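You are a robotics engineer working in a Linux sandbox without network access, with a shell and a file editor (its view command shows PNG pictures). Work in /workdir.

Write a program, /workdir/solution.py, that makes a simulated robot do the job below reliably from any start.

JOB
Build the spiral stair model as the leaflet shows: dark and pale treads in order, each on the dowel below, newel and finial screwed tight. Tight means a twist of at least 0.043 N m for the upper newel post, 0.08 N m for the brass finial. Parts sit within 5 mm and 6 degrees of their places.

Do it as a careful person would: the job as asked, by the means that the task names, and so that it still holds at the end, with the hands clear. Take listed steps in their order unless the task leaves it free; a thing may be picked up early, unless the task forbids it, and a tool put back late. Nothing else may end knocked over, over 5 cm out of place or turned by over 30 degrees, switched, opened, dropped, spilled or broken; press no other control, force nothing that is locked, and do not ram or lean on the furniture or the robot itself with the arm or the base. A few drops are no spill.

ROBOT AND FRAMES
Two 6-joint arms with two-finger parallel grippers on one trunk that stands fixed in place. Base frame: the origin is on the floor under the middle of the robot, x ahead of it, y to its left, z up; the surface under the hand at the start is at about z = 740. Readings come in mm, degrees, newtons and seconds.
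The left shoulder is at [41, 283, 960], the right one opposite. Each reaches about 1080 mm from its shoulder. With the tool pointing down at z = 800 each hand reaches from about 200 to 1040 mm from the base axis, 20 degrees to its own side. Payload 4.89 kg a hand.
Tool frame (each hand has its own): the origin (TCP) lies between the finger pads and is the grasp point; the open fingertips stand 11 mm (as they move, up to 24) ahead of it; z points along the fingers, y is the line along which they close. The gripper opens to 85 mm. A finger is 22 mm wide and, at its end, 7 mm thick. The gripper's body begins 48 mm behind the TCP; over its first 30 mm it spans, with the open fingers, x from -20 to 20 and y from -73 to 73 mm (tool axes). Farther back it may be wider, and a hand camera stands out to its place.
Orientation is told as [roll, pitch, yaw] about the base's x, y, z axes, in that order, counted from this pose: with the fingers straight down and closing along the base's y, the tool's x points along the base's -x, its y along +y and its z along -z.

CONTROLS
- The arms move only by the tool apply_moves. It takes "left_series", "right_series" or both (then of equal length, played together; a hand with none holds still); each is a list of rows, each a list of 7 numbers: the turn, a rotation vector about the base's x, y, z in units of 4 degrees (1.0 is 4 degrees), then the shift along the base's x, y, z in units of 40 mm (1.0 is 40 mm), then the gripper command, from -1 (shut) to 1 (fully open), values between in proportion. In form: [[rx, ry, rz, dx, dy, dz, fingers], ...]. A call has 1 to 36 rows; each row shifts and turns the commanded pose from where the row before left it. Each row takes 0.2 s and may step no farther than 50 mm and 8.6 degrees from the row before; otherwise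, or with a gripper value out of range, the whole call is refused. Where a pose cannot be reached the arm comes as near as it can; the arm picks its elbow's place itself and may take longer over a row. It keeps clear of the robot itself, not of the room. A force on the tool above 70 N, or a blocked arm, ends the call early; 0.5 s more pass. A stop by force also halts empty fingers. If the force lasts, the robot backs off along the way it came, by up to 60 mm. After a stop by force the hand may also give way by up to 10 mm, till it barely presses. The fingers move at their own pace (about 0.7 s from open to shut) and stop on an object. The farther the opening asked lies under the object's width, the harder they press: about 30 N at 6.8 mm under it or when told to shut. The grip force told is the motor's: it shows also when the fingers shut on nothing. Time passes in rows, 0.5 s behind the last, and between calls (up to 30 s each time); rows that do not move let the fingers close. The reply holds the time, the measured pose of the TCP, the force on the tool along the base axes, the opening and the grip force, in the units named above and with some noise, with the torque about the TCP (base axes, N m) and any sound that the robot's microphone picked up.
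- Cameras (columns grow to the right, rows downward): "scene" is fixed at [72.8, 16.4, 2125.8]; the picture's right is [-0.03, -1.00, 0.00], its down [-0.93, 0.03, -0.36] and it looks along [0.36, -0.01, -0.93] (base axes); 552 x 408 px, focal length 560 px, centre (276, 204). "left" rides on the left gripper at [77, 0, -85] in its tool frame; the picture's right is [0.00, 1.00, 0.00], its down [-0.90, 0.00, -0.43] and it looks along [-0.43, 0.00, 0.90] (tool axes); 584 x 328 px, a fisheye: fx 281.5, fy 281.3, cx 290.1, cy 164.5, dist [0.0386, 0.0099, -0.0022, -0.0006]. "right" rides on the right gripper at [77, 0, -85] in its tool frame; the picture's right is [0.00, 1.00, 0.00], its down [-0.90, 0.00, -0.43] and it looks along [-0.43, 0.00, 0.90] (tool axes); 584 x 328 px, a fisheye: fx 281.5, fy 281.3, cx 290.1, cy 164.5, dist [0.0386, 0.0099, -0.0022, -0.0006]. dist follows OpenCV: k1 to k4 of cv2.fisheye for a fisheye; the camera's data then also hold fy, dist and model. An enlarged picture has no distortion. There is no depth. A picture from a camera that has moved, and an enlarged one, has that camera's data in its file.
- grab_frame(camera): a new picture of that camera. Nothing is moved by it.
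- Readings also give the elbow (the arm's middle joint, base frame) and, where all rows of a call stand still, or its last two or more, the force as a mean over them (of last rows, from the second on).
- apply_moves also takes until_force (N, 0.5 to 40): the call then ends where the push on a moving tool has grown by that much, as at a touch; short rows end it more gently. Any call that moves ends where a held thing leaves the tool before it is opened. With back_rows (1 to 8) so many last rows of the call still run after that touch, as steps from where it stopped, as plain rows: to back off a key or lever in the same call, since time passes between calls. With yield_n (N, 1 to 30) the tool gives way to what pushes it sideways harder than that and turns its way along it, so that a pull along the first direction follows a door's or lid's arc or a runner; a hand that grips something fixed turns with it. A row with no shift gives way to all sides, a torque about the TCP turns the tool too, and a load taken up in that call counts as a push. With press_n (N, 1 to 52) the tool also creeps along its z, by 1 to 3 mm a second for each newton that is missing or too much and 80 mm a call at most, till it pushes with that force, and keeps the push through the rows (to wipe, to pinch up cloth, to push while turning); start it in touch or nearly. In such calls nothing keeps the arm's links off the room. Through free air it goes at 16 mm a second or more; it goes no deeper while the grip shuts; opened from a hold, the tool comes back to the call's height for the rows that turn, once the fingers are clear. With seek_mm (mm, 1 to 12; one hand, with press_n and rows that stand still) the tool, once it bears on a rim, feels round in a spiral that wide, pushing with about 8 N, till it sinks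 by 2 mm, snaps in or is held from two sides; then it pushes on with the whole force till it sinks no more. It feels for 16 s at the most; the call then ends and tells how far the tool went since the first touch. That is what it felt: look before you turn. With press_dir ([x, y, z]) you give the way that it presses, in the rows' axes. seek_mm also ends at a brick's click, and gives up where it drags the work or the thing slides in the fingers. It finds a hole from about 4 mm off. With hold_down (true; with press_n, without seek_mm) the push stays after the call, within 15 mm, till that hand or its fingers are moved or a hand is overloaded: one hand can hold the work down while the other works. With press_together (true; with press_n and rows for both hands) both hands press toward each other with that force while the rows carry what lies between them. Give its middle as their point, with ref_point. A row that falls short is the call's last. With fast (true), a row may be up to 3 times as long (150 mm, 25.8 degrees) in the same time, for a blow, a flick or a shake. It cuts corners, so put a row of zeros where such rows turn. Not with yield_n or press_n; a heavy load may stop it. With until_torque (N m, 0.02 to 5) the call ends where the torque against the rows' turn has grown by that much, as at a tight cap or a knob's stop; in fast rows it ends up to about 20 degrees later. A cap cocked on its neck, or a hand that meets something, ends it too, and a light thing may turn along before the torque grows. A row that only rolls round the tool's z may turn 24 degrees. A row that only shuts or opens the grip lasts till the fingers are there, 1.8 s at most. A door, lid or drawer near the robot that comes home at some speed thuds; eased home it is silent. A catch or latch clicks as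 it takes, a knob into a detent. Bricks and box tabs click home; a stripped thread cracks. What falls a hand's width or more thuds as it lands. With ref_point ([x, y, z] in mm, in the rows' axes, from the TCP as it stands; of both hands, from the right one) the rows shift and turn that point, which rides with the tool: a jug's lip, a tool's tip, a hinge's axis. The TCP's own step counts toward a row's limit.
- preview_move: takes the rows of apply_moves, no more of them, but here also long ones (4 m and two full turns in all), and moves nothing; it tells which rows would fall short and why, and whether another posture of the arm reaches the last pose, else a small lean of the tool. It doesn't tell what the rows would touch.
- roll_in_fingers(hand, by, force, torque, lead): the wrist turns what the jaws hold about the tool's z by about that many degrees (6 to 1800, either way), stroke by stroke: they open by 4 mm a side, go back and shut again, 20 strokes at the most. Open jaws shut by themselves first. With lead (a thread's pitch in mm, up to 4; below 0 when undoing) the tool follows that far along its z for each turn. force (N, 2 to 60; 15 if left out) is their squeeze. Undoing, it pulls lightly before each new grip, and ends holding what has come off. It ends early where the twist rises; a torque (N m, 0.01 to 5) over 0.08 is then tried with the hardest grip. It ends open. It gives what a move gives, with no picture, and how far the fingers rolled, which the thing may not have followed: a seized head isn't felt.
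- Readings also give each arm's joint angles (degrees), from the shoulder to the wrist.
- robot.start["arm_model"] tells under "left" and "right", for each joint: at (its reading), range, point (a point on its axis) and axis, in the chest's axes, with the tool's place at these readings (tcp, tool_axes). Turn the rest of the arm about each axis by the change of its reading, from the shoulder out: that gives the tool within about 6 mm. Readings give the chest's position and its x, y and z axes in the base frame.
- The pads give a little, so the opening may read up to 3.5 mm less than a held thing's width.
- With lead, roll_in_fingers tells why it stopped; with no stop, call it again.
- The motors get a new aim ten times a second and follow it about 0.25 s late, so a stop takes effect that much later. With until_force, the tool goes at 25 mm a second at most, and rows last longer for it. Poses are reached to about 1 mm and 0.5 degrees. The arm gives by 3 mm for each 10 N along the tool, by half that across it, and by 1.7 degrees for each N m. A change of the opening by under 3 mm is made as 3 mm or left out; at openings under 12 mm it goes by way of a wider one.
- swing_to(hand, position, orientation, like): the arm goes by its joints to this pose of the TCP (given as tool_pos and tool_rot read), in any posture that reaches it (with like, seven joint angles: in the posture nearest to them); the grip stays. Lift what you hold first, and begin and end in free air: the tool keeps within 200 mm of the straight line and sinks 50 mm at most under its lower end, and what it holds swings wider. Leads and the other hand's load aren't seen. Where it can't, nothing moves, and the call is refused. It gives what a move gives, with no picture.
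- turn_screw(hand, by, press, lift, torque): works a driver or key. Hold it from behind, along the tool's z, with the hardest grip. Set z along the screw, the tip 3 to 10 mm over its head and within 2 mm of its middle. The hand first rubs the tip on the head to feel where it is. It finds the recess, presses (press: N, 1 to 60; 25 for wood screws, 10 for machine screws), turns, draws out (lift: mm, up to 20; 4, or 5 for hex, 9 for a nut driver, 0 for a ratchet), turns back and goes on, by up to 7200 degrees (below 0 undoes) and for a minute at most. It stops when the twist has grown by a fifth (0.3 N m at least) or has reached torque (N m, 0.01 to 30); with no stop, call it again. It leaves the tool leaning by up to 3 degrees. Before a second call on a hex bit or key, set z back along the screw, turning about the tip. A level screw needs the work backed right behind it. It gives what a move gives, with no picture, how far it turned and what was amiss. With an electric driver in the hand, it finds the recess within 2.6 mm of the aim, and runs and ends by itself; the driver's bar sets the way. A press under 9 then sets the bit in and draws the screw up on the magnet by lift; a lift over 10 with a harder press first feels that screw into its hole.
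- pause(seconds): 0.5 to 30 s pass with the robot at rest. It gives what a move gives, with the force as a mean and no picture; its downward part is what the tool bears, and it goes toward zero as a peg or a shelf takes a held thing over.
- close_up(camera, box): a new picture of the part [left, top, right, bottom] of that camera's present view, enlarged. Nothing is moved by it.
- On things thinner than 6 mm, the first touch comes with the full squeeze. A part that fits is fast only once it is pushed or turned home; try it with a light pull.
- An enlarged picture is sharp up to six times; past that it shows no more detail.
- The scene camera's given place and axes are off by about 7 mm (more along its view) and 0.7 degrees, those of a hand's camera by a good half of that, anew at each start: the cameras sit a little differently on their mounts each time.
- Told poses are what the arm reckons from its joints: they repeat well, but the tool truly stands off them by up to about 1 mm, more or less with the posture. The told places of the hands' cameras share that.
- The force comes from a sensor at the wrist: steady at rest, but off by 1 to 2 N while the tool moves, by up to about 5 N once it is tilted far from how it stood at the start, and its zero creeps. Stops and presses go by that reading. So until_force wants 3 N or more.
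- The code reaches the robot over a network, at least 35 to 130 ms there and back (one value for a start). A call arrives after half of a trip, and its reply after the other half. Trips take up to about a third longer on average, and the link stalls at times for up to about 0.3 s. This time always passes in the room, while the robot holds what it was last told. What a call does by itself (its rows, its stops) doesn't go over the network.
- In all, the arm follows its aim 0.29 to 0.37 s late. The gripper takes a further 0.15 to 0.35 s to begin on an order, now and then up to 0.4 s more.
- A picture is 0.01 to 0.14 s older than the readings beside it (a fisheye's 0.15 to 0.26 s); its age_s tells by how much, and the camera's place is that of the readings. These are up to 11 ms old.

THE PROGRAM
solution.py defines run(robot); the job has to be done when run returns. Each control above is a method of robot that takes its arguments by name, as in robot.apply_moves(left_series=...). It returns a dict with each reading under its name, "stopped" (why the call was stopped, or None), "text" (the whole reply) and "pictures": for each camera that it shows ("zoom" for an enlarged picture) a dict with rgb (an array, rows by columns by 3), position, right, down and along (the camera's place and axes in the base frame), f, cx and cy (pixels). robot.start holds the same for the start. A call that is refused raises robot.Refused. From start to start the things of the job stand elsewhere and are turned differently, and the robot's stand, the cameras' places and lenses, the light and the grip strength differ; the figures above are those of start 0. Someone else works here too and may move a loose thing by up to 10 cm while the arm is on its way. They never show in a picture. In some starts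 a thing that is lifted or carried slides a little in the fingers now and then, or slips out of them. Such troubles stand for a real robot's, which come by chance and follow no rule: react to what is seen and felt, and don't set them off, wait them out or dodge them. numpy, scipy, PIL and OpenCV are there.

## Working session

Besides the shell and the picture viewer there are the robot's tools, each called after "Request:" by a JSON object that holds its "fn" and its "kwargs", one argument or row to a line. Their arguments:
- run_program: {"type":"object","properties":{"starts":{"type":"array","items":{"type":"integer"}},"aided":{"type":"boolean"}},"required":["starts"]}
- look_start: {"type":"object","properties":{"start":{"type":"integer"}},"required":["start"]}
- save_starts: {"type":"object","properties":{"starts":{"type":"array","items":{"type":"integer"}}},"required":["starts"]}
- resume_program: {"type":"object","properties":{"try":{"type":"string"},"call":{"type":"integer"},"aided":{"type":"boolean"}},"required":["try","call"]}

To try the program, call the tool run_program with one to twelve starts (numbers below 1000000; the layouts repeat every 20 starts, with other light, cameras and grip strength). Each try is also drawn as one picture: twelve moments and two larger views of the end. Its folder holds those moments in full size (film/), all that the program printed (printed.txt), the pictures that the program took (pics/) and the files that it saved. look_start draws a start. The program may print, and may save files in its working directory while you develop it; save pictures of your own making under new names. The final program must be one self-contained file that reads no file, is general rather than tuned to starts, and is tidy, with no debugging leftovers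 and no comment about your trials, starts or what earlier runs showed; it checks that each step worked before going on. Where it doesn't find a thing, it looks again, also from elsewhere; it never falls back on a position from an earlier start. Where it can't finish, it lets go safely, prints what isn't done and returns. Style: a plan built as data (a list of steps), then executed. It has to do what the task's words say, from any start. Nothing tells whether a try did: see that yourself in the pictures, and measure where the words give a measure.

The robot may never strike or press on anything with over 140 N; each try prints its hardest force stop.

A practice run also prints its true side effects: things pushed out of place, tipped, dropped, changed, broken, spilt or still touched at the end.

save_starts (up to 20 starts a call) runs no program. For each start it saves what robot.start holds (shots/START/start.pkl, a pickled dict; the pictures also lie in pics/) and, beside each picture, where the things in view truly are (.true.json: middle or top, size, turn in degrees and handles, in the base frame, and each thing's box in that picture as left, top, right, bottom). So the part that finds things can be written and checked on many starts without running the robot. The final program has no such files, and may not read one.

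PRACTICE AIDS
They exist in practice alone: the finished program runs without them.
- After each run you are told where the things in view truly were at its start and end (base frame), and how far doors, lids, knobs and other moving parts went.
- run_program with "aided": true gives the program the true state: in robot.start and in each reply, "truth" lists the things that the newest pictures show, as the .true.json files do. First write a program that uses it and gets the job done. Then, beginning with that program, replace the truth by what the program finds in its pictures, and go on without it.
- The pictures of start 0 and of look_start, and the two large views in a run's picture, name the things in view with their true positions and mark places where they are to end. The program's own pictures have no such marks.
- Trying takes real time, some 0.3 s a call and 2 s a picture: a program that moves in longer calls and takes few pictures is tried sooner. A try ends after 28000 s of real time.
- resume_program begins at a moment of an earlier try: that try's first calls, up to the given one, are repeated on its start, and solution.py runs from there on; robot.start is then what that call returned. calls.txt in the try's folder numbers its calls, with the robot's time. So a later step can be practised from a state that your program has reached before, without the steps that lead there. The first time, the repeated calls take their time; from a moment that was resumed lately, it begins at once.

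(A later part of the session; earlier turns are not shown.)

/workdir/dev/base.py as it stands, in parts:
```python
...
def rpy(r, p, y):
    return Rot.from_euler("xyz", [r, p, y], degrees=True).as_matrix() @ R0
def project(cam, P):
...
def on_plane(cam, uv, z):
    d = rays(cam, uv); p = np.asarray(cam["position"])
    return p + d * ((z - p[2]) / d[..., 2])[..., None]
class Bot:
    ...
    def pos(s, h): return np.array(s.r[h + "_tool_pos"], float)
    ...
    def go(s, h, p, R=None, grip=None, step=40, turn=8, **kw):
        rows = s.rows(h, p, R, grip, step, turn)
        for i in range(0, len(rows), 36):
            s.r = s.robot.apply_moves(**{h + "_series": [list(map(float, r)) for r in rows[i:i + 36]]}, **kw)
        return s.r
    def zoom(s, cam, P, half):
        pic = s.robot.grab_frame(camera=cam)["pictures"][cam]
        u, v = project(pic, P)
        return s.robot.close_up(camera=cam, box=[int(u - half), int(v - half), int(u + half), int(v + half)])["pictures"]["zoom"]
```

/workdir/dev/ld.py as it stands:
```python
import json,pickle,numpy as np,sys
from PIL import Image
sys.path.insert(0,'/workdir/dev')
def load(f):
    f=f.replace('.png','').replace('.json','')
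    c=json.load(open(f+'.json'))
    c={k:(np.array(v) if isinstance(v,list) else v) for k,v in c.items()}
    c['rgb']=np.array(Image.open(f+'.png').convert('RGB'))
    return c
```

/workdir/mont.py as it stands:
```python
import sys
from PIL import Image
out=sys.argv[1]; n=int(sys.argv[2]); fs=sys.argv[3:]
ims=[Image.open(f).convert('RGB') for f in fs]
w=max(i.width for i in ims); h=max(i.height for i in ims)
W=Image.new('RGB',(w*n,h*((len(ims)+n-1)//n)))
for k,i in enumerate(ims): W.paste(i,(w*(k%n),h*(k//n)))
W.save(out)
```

View /workdir/pics/a.png

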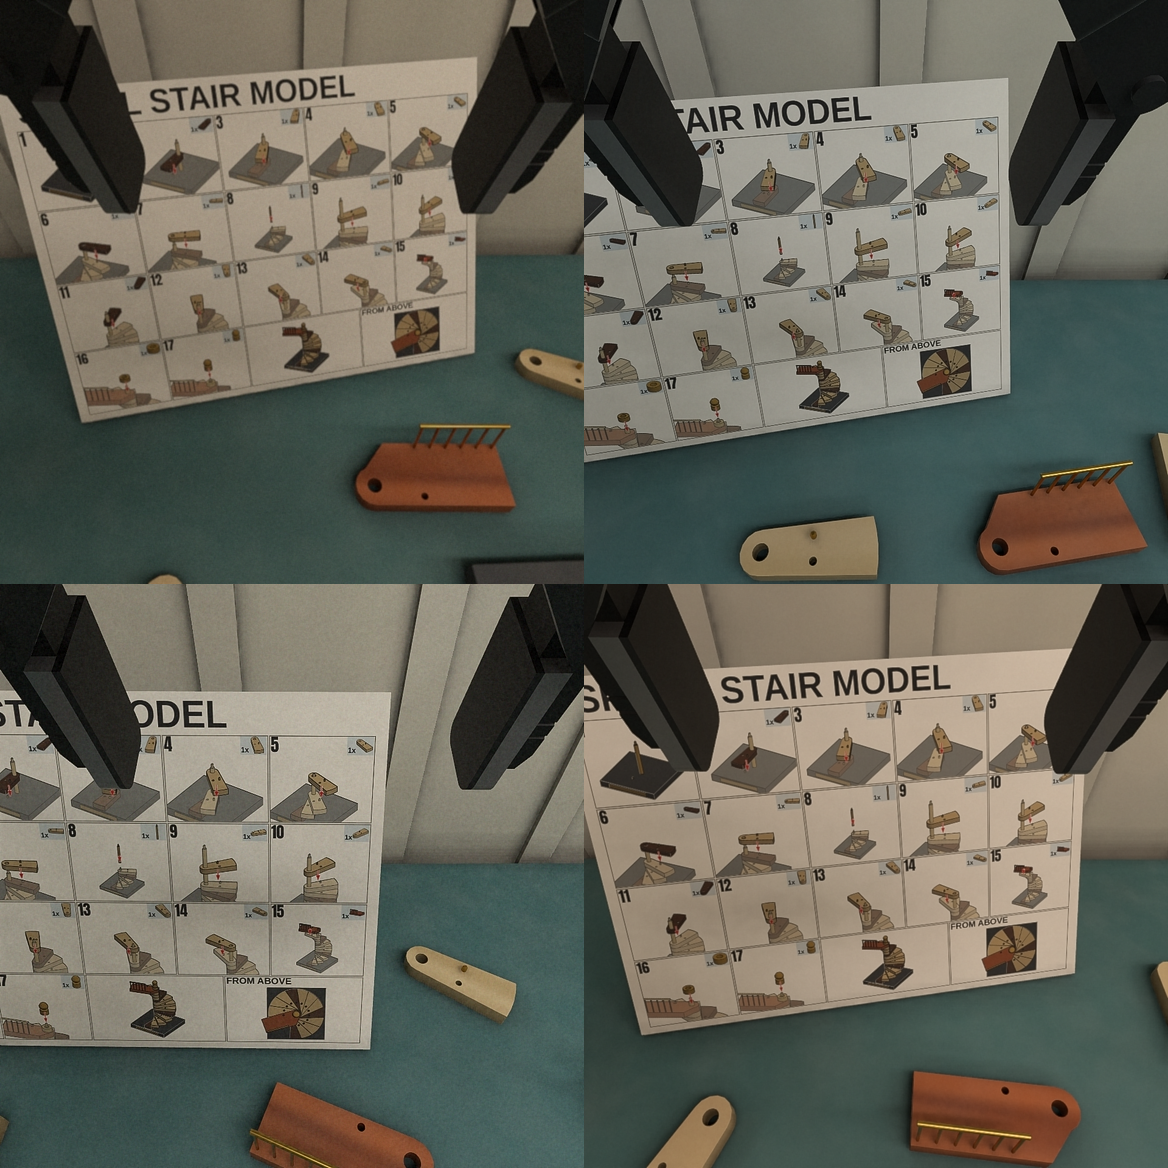

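```bash
cd /workdir; cat >> dev/base.py <<'E'
    def look(s, h, P, dist, pitch, yaw, half=None):
        R = rpy(0, pitch, yaw)
        cam = np.asarray(P, float) - dist * (R @ np.array([-0.43, 0, 0.903]))
        s.go(h, cam - R @ np.array([77, 0, -85.]), R)
        s.r = s.robot.pause(seconds=0.6)
        if half: return s.robot.close_up(camera=h, box=[290-half, 164-half, 290+half, 164+half])["pictures"]["zoom"]
E
cat dev/base.py > solution.py; cat >> solution.py <<'E'
def run(robot):
    b = Bot(robot)
    b.go("right", [450, -480, 1050], rpy(0,0,0))
    b.go("left", [790, 230, 1050], rpy(0,-20,0))
    for box in ([190,60,290,160],[270,60,370,160],[350,60,450,160],[190,140,290,240],[270,140,370,240],[350,140,450,240]):
        robot.close_up(camera="left", box=box)
    b.go("left", [600, 230, 1050], rpy(0,0,0))
    b.look("left", [558,168,756], 200, 25.5, 21, 85)
    b.look("left", [558,168,756], 200, 0, 21, 85)
    b.look("left", [558,168,756], 200, -25, -69, 85)
    b.go("left", b.pos("left")+[0,0,120])
    b.look("left", [815,114,756], 250, 25.5, 0, 85)
    b.look("left", [815,114,770], 250, -10, 0, 85)
    b.go("left", b.pos("left")+[0,0,120])
    b.look("left", [652,4,870], 180, -25, -60, 50)
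    b.look("left", [652,4,810], 300, -25, -60, 85)
    b.look("left", [652,4,760], 330, 25.5, 0, 100)
    b.go("left", [450, 520, 1080], rpy(0,0,0))
    b.look("right", [820,-150,860], 180, -25, 50, 50)
    b.look("right", [820,-150,800], 260, -25, 50, 85)
    b.look("right", [790,-70,750], 300, 25, 50, 30)
    b.look("right", [710,-143,750], 200, 0, 70, 40)
E
```

```text
(no output)
```

Request:
{"fn": "run_program", "kwargs": {
  "starts": [0]
}}

```text
start 0: the program ran to its end; ended at 52 s after 48 calls; force stops 0; side effects: none; picture: runs/004_start0/film.png
truly, at the start (base frame, mm): stair model plinth middle [652.0, 4.0, 810.0], turned -88.0 degrees; dark stair tread middle [584.0, 314.0, 751.0], turned 118.0 degrees; pale stair tread middle [476.0, -60.0, 751.0], turned 68.0 degrees; pale stair tread middle [702.0, -232.0, 751.0], turned 172.0 degrees; pale stair tread middle [427.0, 89.0, 751.0], turned 103.0 degrees; dark stair tread middle [607.0, -360.0, 751.0], turned -90.0 degrees; pale stair tread middle [699.0, 358.0, 751.0], turned 130.0 degrees; pale stair tread middle [726.0, -328.0, 751.0], turned 38.0 degrees; pale stair tread middle [918.0, -62.0, 751.0], turned -115.0 degrees; dark stair tread middle [597.0, -227.0, 751.0], turned -101.0 degrees; pale stair tread middle [880.0, -247.0, 751.0], turned 132.0 degrees; pale stair tread middle [558.0, 168.0, 751.0], turned 21.0 degrees; pale stair tread middle [426.0, -213.0, 751.0], turned -42.0 degrees; stair landing middle [815.0, 114.0, 769.0], turned -91.0 degrees; brass collar middle [710.0, -143.0, 746.0], turned -166.0 degrees; upper newel post middle [820.0, -150.0, 807.0], turned -90.0 degrees
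truly, at the end (base frame, mm): stair model plinth middle [652.0, 4.0, 810.0], turned -88.0 degrees; dark stair tread middle [584.0, 314.0, 751.0], turned 118.0 degrees; pale stair tread middle [476.0, -60.0, 751.0], turned 68.0 degrees; pale stair tread middle [702.0, -232.0, 751.0], turned 172.0 degrees; pale stair tread middle [427.0, 89.0, 751.0], turned 103.0 degrees; dark stair tread middle [607.0, -360.0, 751.0], turned -90.0 degrees; pale stair tread middle [699.0, 358.0, 751.0], turned 130.0 degrees; pale stair tread middle [726.0, -328.0, 751.0], turned 38.0 degrees; pale stair tread middle [918.0, -62.0, 751.0], turned -115.0 degrees; dark stair tread middle [597.0, -227.0, 751.0], turned -101.0 degrees; pale stair tread middle [880.0, -247.0, 751.0], turned 132.0 degrees; pale stair tread middle [558.0, 168.0, 751.0], turned 21.0 degrees; pale stair tread middle [426.0, -213.0, 751.0], turned -42.0 degrees; stair landing middle [815.0, 114.0, 769.0], turned -91.0 degrees; brass collar middle [710.0, -143.0, 746.0], turned -166.0 degrees; upper newel post middle [820.0, -150.0, 807.0], turned -90.0 degrees
```

```bash
cd /workdir; ls runs/004_start0/pics/*zoom.png | tr '\n' ' '; python3 -c "
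from PIL import Image
import glob
fs=sorted(glob.glob(f'runs/004_start0/pics/*zoom.png'))
W=Image.new('RGB',(584*3,584*2))
for i in range(6): W.paste(Image.open(fs[i]),(584*(i%3),584*(i//3)))
W.rotate(180).save('pics/a.png')
W=Image.new('RGB',(584*3,584*2))
for i in range(6): W.paste(Image.open(fs[6+i]),(584*(i%3),584*(i//3)))
W.save('pics/b.png')
W=Image.new('RGB',(584*3,584*2))
for i in range(6): W.paste(Image.open(fs[12+i]),(584*(i%3),584*(i//3)))
W.save('pics/c.png')
"
```

```text
runs/004_start0/pics/003_zoom.png runs/004_start0/pics/004_zoom.png runs/004_start0/pics/005_zoom.png runs/004_start0/pics/006_zoom.png runs/004_start0/pics/007_zoom.png runs/004_start0/pics/008_zoom.png runs/004_start0/pics/013_zoom.png runs/004_start0/pics/017_zoom.png runs/004_start0/pics/020_zoom.png runs/004_start0/pics/025_zoom.png runs/004_start0/pics/029_zoom.png runs/004_start0/pics/034_zoom.png runs/004_start0/pics/037_zoom.png runs/004_start0/pics/041_zoom.png runs/004_start0/pics/046_zoom.png runs/004_start0/pics/049_zoom.png runs/004_start0/pics/053_zoom.png runs/004_start0/pics/056_zoom.png 
```

View /workdir/pics/a.png

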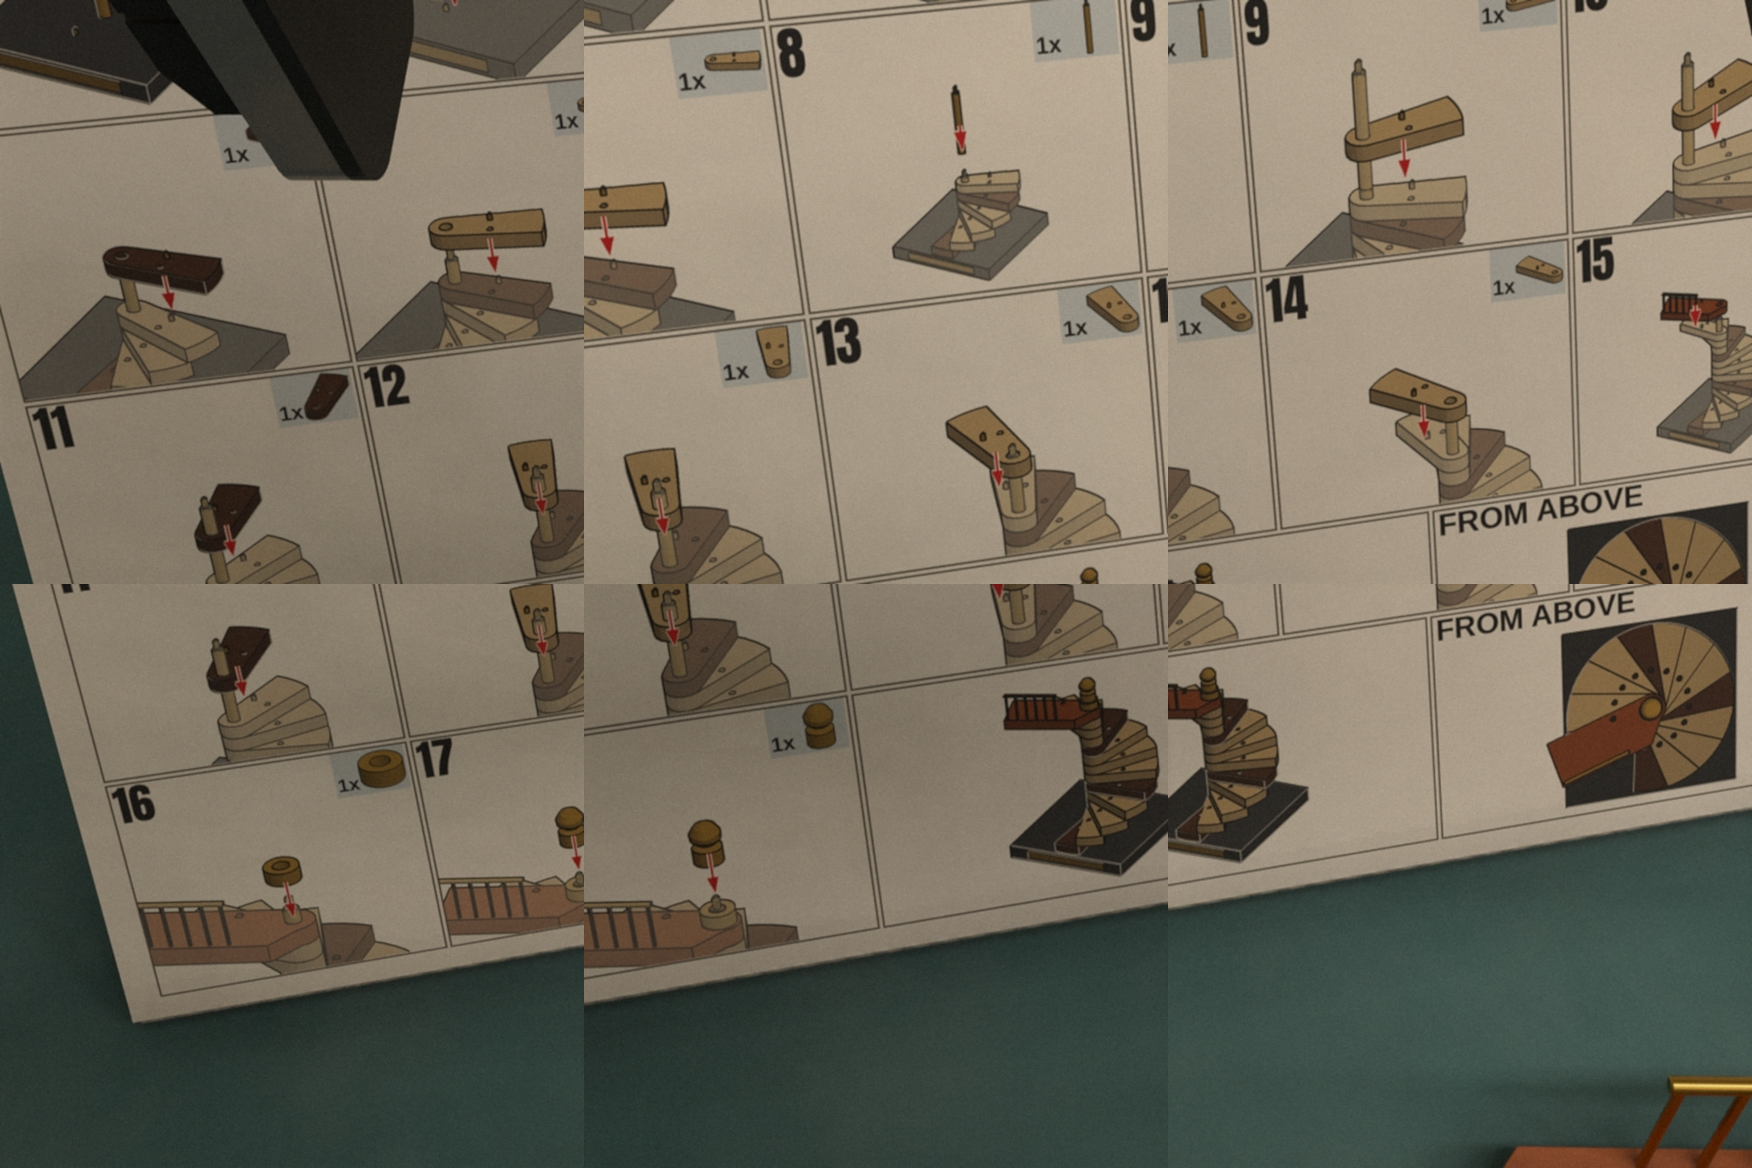

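View /workdir/pics/b.png

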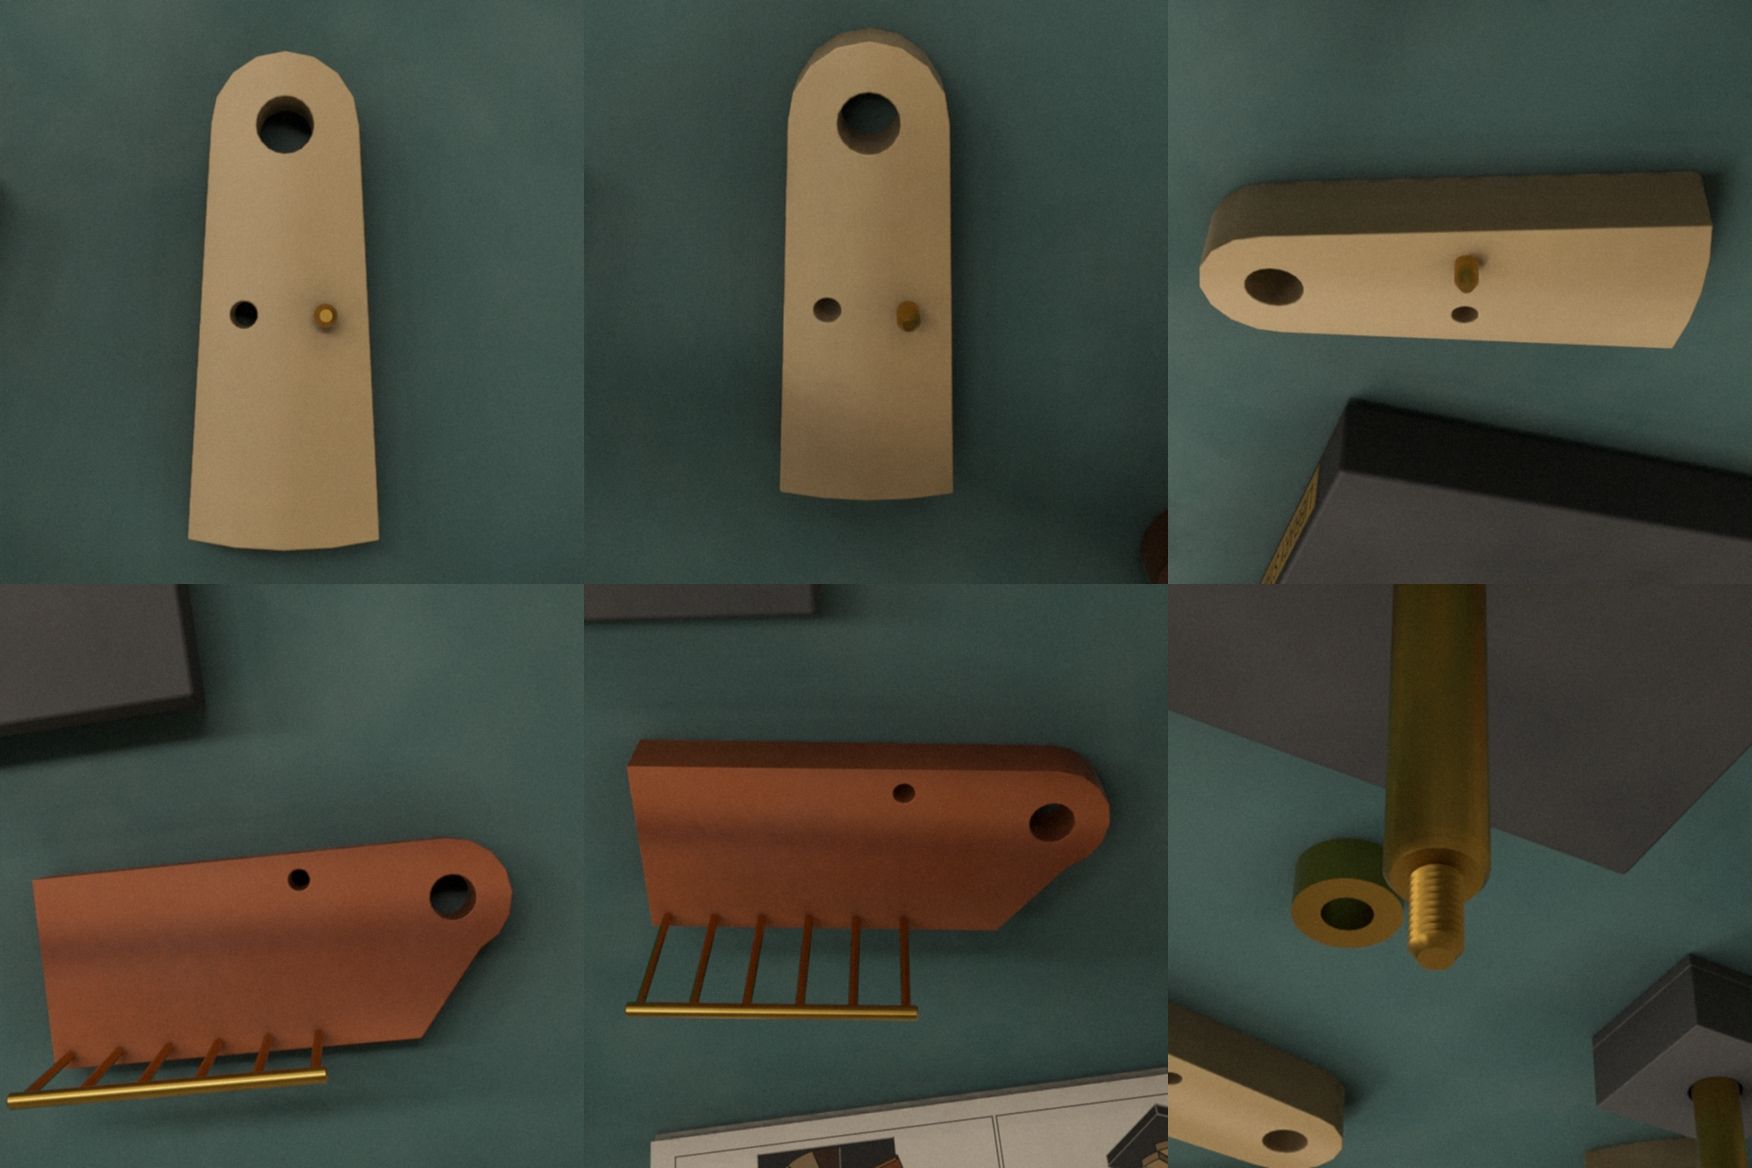

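View /workdir/pics/c.png

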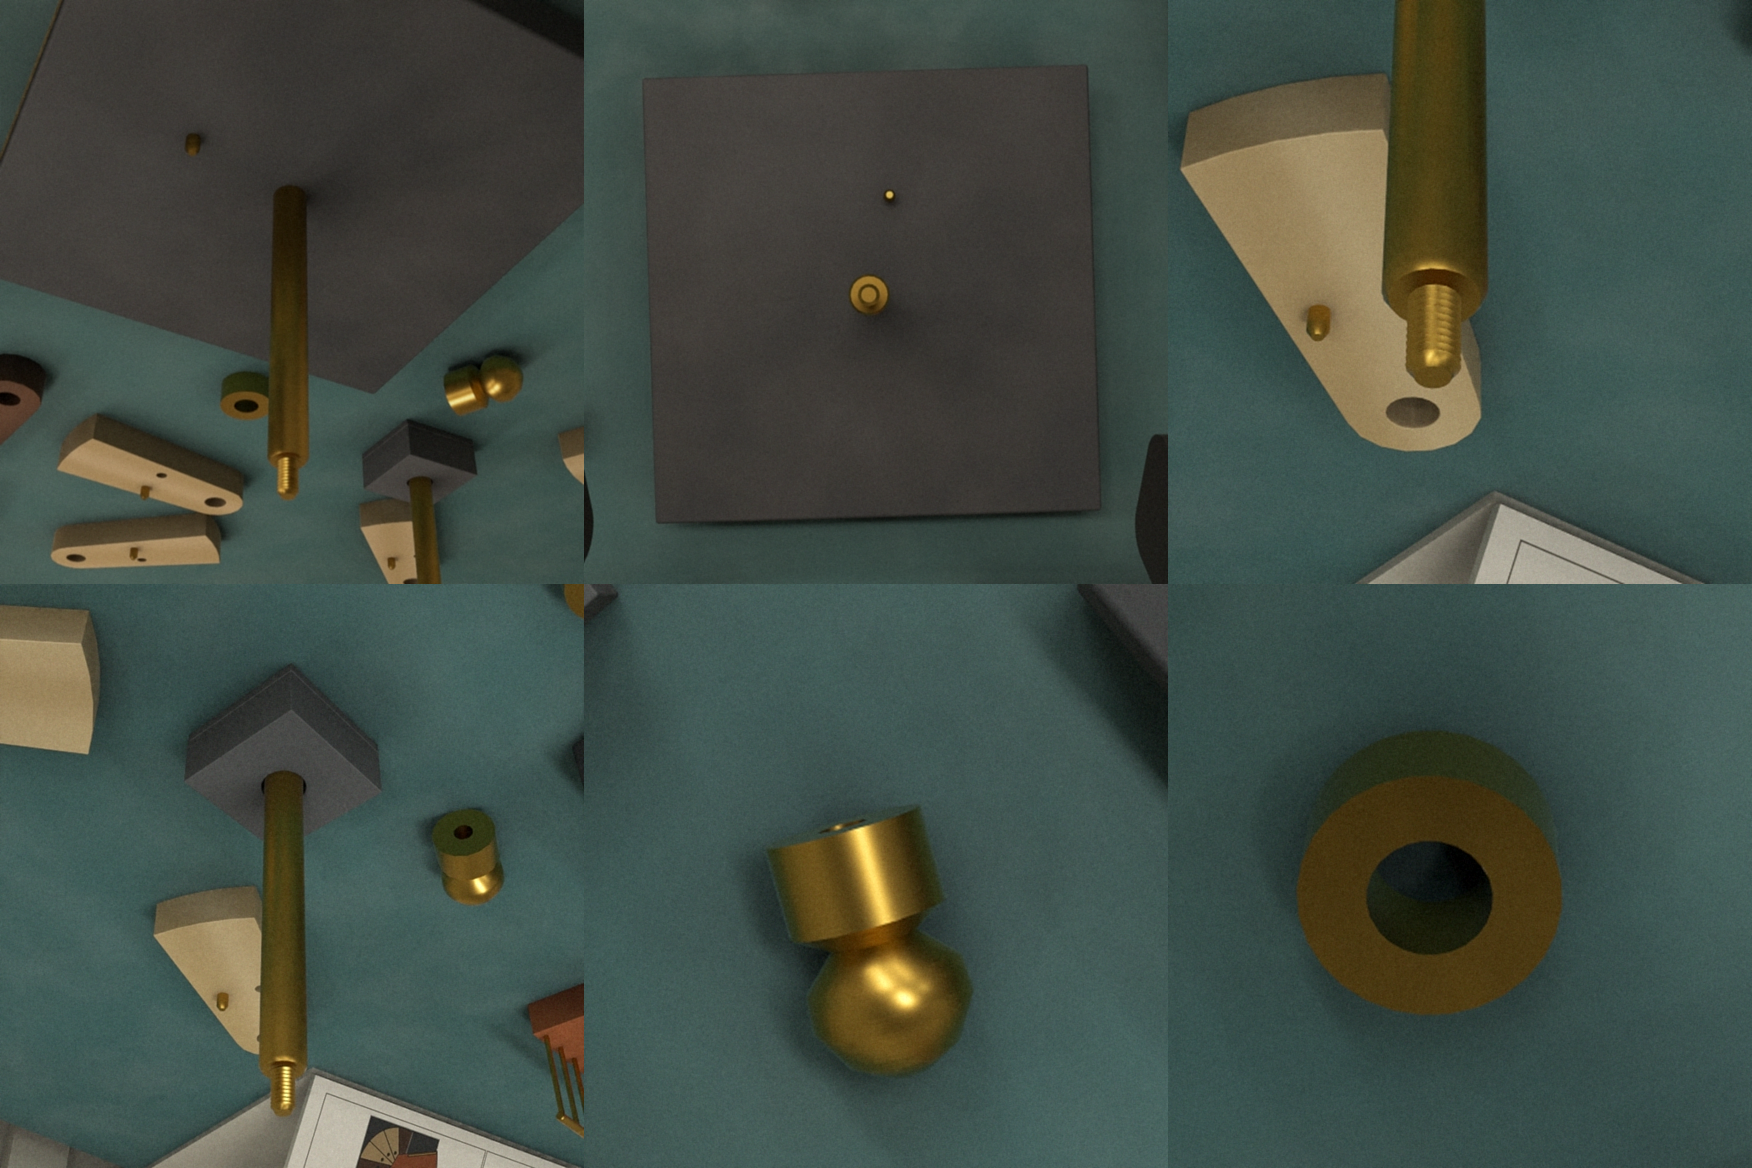

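```bash
cd /workdir; cat > dev/m1.py <<'E'
from ld import *; from base import *
from scipy import ndimage as ni
def ortho(c,o,yaw,z,x0,x1,y0,y1,s):
    xs=np.arange(x0,x1,1/s); ys=np.arange(y1,y0,-1/s)
    X,Y=np.meshgrid(xs,ys); a=np.radians(yaw)
    P=np.stack([o[0]+X*np.cos(a)-Y*np.sin(a),o[1]+X*np.sin(a)+Y*np.cos(a),np.full_like(X,z)],-1)
    uv=project(c,P).astype(np.float32)
    return cv2.remap(c['rgb'],uv[...,0],uv[...,1],cv2.INTER_CUBIC)
if __name__=='__main__':
  for f,z,th in (('013',756,20),('025',756,15)):
    c=load(f'../runs/004_start0/pics/{f}_zoom'); print({k:v for k,v in c.items() if k!='rgb'})
    im=cv2.GaussianBlur(c['rgb'].astype(np.float32),(0,0),0.8)
    big=cv2.resize(im,None,fx=4,fy=4,interpolation=cv2.INTER_CUBIC)
    m=((big[...,0]-big[...,1])>(2 if f=='013' else 15))&(big[...,0]>(100 if f=='013' else 75))
    cs,h=cv2.findContours(m.astype(np.uint8),cv2.RETR_CCOMP,cv2.CHAIN_APPROX_NONE)
    cs=sorted(cs,key=cv2.contourArea,reverse=True)[:4]
    W=[on_plane(c,(k[:,0]+0.5)/4-0.5,z)[:,:2] for k in cs]
    for w in W[1:]:
        print(cv2.fitEllipse((w-w.mean(0)).astype(np.float32))[1], w.mean(0))
    o=W[1].mean(0)
    if f=='013':
        d=W[0].mean(0)-o; a=np.arctan2(d[1],d[0])
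    else: a=np.radians(-91)
    print(o,np.degrees(a)); R=np.array([[np.cos(a),-np.sin(a)],[np.sin(a),np.cos(a)]])
    for w in W[1:]: print(((w-o)@R).mean(0))
    L=(W[0]-o)@R
    print(np.round(cv2.approxPolyDP(L.astype(np.float32),0.17,True)[:,0],2).tolist())
    Image.fromarray(ortho(c,o,np.degrees(a),z,-20,125,-25,45,10)).save(f'../pics/o{f}.png')
E
cd dev; python3 m1.py; cd ..; python3 mont.py pics/a.png 1 pics/o013.png pics/o025.png;  for s in 0 1 2 3; do python3 -c "
import json;d=json.load(open('shots/$s/pics/000_left.json'));print(d['f'],d['fy'],d['cx'],d['cy'],d['dist'])"; done
```

```text
{'position': array([557.4, 169.1, 956.2]), 'right': array([-3.546e-01,  9.350e-01,  6.000e-04]), 'down': array([ 0.935 ,  0.3546, -0.0013]), 'along': array([-1.5e-03,  1.0e-04, -1.0e+00]), 'f': 914.8, 'cx': 292.0, 'cy': 293.6, 'age_s': 0.18}
(12.608475685119629, 12.644636154174805) [523.00882708 154.48657084]
(6.0852460861206055, 6.126461505889893) [565.03402681 160.79769712]
(4.2230939865112305, 5.571710109710693) [559.94900107 179.009401  ]
[523.00882708 154.48657084] 20.512322578415446
[-2.31696955e-14  2.03380522e-13]
[41.57214396 -8.81501978]
[43.19106659 10.02384257]
[[-16.18000030517578, 0.12999999523162842], [-15.0, -6.110000133514404], [-11.59000015258789, -11.289999961853027], [-6.260000228881836, -14.930000305175781], [-3.140000104904175, -15.6899995803833], [0.6399999856948853, -16.270000457763672], [90.4800033569336, -20.780000686645508], [90.87000274658203, -20.280000686645508], [92.5199966430664, -10.819999694824219], [93.08000183105469, -0.41999998688697815], [92.4800033569336, 10.680000305175781], [90.8499984741211, 20.299999237060547], [90.41000366210938, 20.84000015258789], [0.17000000178813934, 16.18000030517578], [-5.519999980926514, 15.109999656677246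], [-6.449999809265137, 14.779999732971191], [-9.729999542236328, 12.630000114440918], [-11.850000381469727, 10.869999885559082], [-14.899999618530273, 6.320000171661377]]
{'position': array([ 776.1,  135.1, 1007.8]), 'right': array([ 0.1146,  0.9921, -0.0521]), 'down': array([ 0.9907, -0.1103,  0.0795]), 'along': array([ 0.0731, -0.0607, -0.9955]), 'f': 914.8, 'cx': 292.0, 'cy': 293.6, 'age_s': 0.199}
(12.498806953430176, 12.60588550567627) [804.599269   162.85954311]
(7.265429496765137, 17.970155715942383) [845.90111345 112.51551065]
(7.173861503601074, 17.29695701599121) [845.58383731  96.45977961]
[804.599269   162.85954311] -91.0
[ 2.59664930e-14 -2.25881947e-13]
[49.61554824 42.17417849]
[65.67437115 42.13716182]
[[-15.149999618530273, -6.110000133514404], [-11.399999618530273, -11.680000305175781], [-6.639999866485596, -14.880000114440918], [-4.53000020980835, -15.5600004196167], [0.9700000286102295, -16.43000030517578], [8.65999984741211, -16.549999237060547], [14.84000015258789, -16.31999969482422], [22.229999542236328, -16.540000915527344], [28.59000015258789, -16.25], [35.75, -16.520000457763672], [42.08000183105469, -16.219999313354492], [52.84000015258789, -16.40999984741211], [56.849998474121094, -16.100000381469727], [65.94000244140625, -16.260000228881836], [71.58000183105469, -16.030000686645508], [77.33999633789062, -16.219999313354492], [83.22000122070312, -16.010000228881836], [89.36000061035156, -16.229999542236328], [96.91999816894531, -16.030000686645508], [106.61000061035156, -16.170000076293945], [115.7699966430664, -15.609999656677246], [116.26000213623047, -15.15999984741211], [116.41000366210938, -14.470000267028809], [116.05000305175781, 37.27000045776367], [118.77999877929688, 39.380001068115234], [119.37999725341797, 40.13999938964844], [120.47000122070312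, 40.709999084472656], [122.55999755859375, 42.880001068115234], [123.43000030517578, 43.38999938964844], [123.97000122070312, 44.22999954223633], [123.4800033569336, 44.40999984741211], [122.20999908447266, 44.220001220703125], [112.97000122070312, 37.66999816894531], [112.93000030517578, 37.970001220703125], [113.58999633789062, 38.63999938964844], [113.33999633789062, 38.959999084472656], [105.19999694824219, 38.900001525878906], [104.06999969482422, 39.209999084472656], [104.44999694824219, 39.97999954223633], [109.08999633789062, 44.27000045776367], [108.51000213623047, 44.900001525878906], [107.06999969482422, 45.02000045776367], [105.41999816894531, 44.63999938964844], [105.56999969482422, 44.040000915527344], [105.13999938964844, 43.41999816894531], [99.02999877929688, 38.16999816894531], [98.45999908447266, 38.869998931884766], [96.12000274658203, 38.630001068115234], [88.87000274658203, 38.869998931884766], [88.48999786376953, 39.34000015258789], [93.0199966430664, 44.40999984741211], [92.48999786376953, 44.81999969482422], [91.83000183105469, 44.79999923706055], [91.94999694824219, 45.150001525878906], [129.9199981689453, 45.5099983215332], [130.52999877929688, 45.68000030517578], [130.88999938964844, 46.2400016784668], [131.0500030517578, 47.54999923706055], [130.5500030517578, 48.84000015258789], [130.05999755859375, 49.029998779296875], [125.08999633789062, 49.209999084472656], [115.02999877929688, 48.97999954223633], [89.37000274658203, 49.220001220703125], [77.52999877929688, 48.939998626708984], [72.25, 49.150001525878906], [63.650001525878906, 48.90999984741211], [39.88999938964844, 48.88999938964844], [39.279998779296875, 48.369998931884766], [39.150001525878906, 45.58000183105469], [39.790000915527344, 44.880001068115234], [41.119998931884766, 44.77000045776367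], [40.91999816894531, 44.13999938964844], [41.13999938964844, 43.540000915527344], [40.38999938964844, 41.529998779296875], [39.869998931884766, 39.060001373291016], [39.099998474121094, 38.34000015258789], [34.06999969482422, 38.619998931884766], [12.630000114440918, 38.56999969482422], [11.479999542236328, 38.029998779296875], [-5.880000114440918, 15.1899995803833], [-11.609999656677246, 11.109999656677246], [-14.920000076293945, 6.210000038146973], [-16.31999969482422, -0.36000001430511475]]
281.5 281.3 290.1 164.5 [0.0386, 0.0099, -0.0022, -0.0006]
281.5 281.3 290.1 164.5 [0.0386, 0.0099, -0.0022, -0.0006]
281.5 281.3 290.1 164.5 [0.0386, 0.0099, -0.0022, -0.0006]
281.5 281.3 290.1 164.5 [0.0386, 0.0099, -0.0022, -0.0006]
```

View /workdir/pics/a.png

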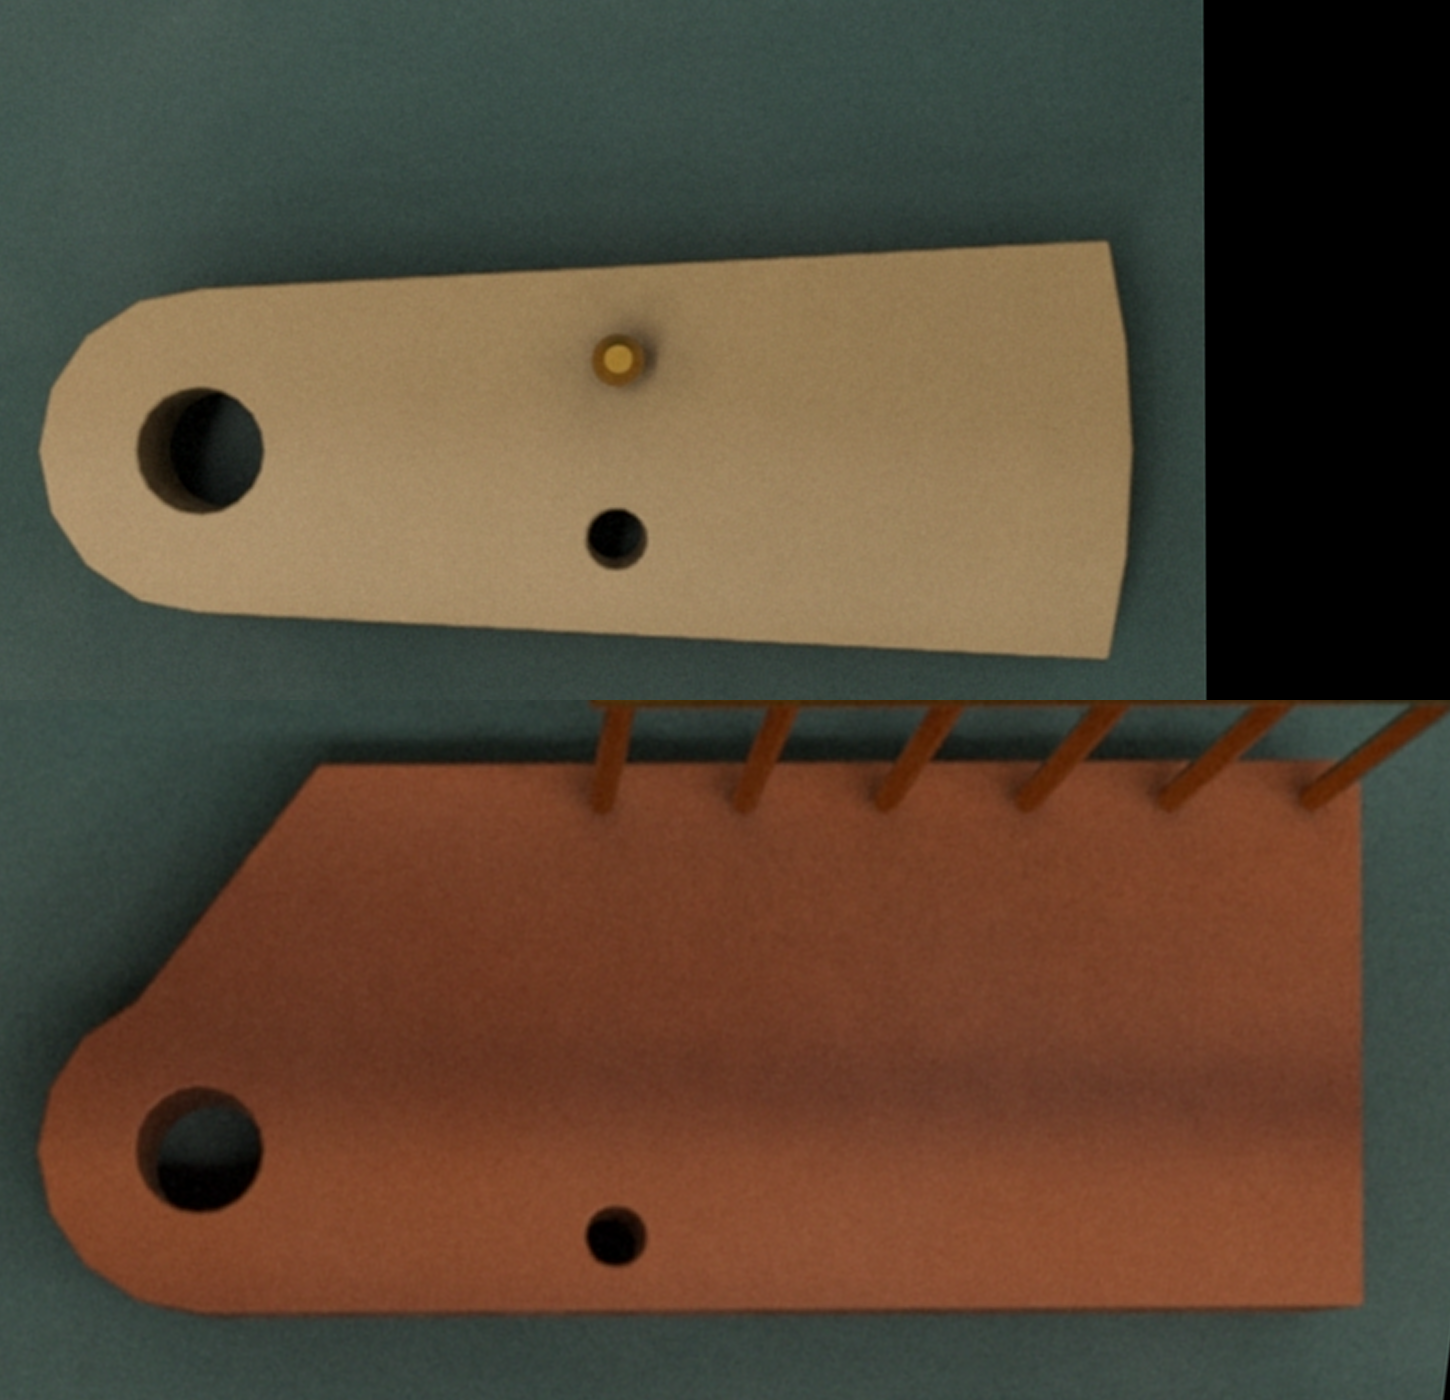

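```bash
cd /workdir
cat > dev/reach.py <<'E'
from ld import *; from base import *
class Kin:
    def __init__(s,m,chest):
        k=[0,1,3,4,5,6]
        s.q0=np.radians(np.array(m['at'])[k]); s.rng=np.radians(np.array(m['range'])[k])
        s.pt=np.array(m['point'])[k]+chest; s.ax=np.array(m['axis'])[k]; s.ax/=np.linalg.norm(s.ax,axis=1)[:,None]
        s.tcp=np.array(m['tcp'])+chest; s.R=np.array(m['tool_axes']).T
    def fk(s,q):
        R=np.eye(3); t=np.zeros(3); P=[];A=[]
        Rs=Rot.from_rotvec(s.ax*(q-s.q0)[:,None]).as_matrix()
        for p,a,Ri in zip(s.pt,s.ax,Rs):
            P.append(R@p+t); A.append(R@a); t=t+R@(p-Ri@p); R=R@Ri
        return R@s.tcp+t,R@s.R,np.array(P),np.array(A)
    def ik(s,p,R):
        q=s.q0.copy()
        for i in range(60):
            t,Rt,P,A=s.fk(q)
            e=np.r_[p-t,200*Rot.from_matrix(R@Rt.T).as_rotvec()]
            if np.linalg.norm(e)<.3: 
                q[5]=(q[5]+np.pi)%(2*np.pi)-np.pi
                return np.degrees(q)
            J=np.r_[np.cross(A,t-P).T,200*A.T]
            d=np.linalg.solve(J.T@J+100*np.eye(6),J.T@e)
            d[:5]*=min(1,.3/np.abs(d[:5]).max()); q+=d; q[2]=max(q[2],.05)
        return None
def truth(s):
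    T={}
    for c in ('scene','left','right'):
        for t in json.load(open(f'/workdir/shots/{s}/pics/000_{c}.true.json'))['things']: T[(t['name'],tuple(t['centre']))]=t
    return list(T.values())
if __name__=='__main__':
  for s in range(20):
    d=pickle.load(open(f'../shots/{s}/start.pkl','rb'))
    K={h:Kin(d['arm_model'][h],np.array(d['chest position'])) for h in ('left','right')}
    def ok(p,yaw):
        o=''
        for h in K:
            q=K[h].ik(np.array(p),rpy(0,0,yaw))
            if q is not None and q[2]>12: o+=h[0].upper() if abs(q[5])<173 else h[0]
        return o or '-'
    out=[]
    for t in truth(s):
        c=np.array(t['centre']); a=np.radians(t['yaw']); u=np.array([np.cos(a),np.sin(a),0])
        if 'plinth' in t['name']:
            pl=[]
            for k in range(13):
                b=a+np.radians(-90+24*k); v=np.array([np.cos(b),np.sin(b),0])
                p=c+58*v; p[2]=920 if k<6 else 1035
                pl.append(ok(p,np.degrees(b)+180))
        elif 'post' in t['name']: out.append('post:'+ok([c[0],c[1],900],0))
        elif 'collar' in t['name']: out.append('col:'+ok(c+[0,0,20],0))
        else:
            r=ok(c+20*u+[0,0,15],t['yaw']+180)
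            out.append(t['name'][0 if 'landing' not in t['name'] else 6]+':'+r+(str(t['centre'][:2])+str(t['yaw']) if r=='-' else ''))
    print(s,' '.join(pl),'|',' '.join(out))
E
cd dev; python3 reach.py
```

```text
0 LR LR LR LR LR LR LR LR LR LR LR LR LR | d:LR p:LR p:LR p:LR d:R p:L p:R p:R d:LR p:R p:LR p:LR l:LR col:LR post:R
1 LR LR LR LR LR LR LR lR LR Lr LR LR LR | d:LR p:LR p:R p:L d:LR p:LR p:lR p:LR d:LR p:LR p:LR p:R l:LR col:R post:R
2 LR LR LR LR LR LR LR LR LR Lr LR LR LR | d:L p:LR p:LR p:L d:LR p:LR p:R p:L d:LR p:R p:LR p:R l:L col:LR post:LR
3 LR LR LR LR LR LR LR LR LR LR LR LR LR | d:Lr p:LR p:LR p:LR d:LR p:L p:R p:LR d:LR p:LR p:LR p:LR l:LR col:R post:R
4 LR LR LR LR LR LR lR LR Lr LR LR LR LR | d:LR p:LR p:LR p:LR d:LR p:L p:R p:LR d:R p:R p:LR p:R l:L col:R post:R
5 LR LR LR LR LR LR lR LR LR LR LR LR LR | d:L p:LR p:R p:LR d:R p:L p:R p:LR d:LR p:r p:LR p:LR l:L col:R post:R
6 LR LR LR LR LR LR LR lR LR Lr LR LR LR | d:L p:LR p:LR p:L d:R p:L p:LR p:LR d:LR p:R p:L p:R l:L col:LR post:LR
7 R R R R r LR R LR LR LR LR LR LR | d:L p:LR p:R p:LR d:R p:L p:-[1011.0, -449.0]149.0 p:LR d:LR p:R p:LR p:R l:L col:R post:R
8 LR LR LR LR LR LR LR LR LR LR lR LR LR | d:LR p:Lr p:R p:L d:LR p:L p:LR p:LR d:LR p:R p:L p:R l:LR col:R post:R
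9 LR LR LR LR LR LR lR LR LR LR LR LR LR | d:LR p:L p:LR p:LR d:R p:L p:R p:LR d:LR p:LR p:l p:R l:L col:LR post:R
10 LR LR LR LR LR LR LR LR LR LR LR LR LR | d:LR p:LR p:R p:LR d:LR p:l p:LR p:l d:LR p:R p:LR p:R l:LR col:R post:R
11 LR LR LR LR LR LR LR LR LR LR LR LR LR | d:LR p:LR p:R p:L d:LR p:L p:LR p:LR d:LR p:R p:LR p:LR l:L col:R post:LR
12 LR LR LR LR LR LR lR LR Lr LR LR LR LR | d:LR p:LR p:R p:R d:LR p:L p:R p:LR d:LR p:R p:LR p:R l:LR col:R post:R
13 LR Lr LR LR LR LR LR LR LR LR LR LR LR | d:LR p:LR p:R p:LR d:R p:L p:LR p:LR d:LR p:R p:L p:r l:L col:R post:R
14 LR LR LR LR LR LR LR lR LR Lr LR LR LR | d:L p:LR p:LR p:LR d:LR p:LR p:R p:LR d:LR p:LR p:LR p:r l:L col:R post:LR
15 LR LR LR LR LR LR LR LR LR LR lR LR Lr | d:LR p:LR p:LR p:LR d:LR p:L p:R p:LR d:LR p:R p:LR p:R l:LR col:R post:R
16 LR LR LR LR LR LR LR LR R R R R R | d:L p:LR p:-[958.0, -47.0]171.0 p:L d:LR p:LR p:R p:LR d:LR p:R p:LR p:LR l:L col:R post:R
17 LR LR LR LR LR LR lR LR Lr LR LR LR LR | d:L p:LR p:LR p:L d:LR p:L p:R p:LR d:LR p:R p:LR p:LR l:L col:R post:LR
18 LR LR LR LR LR LR R R r LR LR LR LR | d:L p:LR p:-[1003.0, -303.0]11.0 p:LR d:R p:L p:R p:LR d:LR p:R p:LR p:LR l:L col:- post:R
19 LR LR LR LR LR LR LR LR LR LR lR LR Lr | d:L p:LR p:R p:L d:R p:LR p:r p:LR d:LR p:R p:LR p:R l:L col:LR post:R
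```

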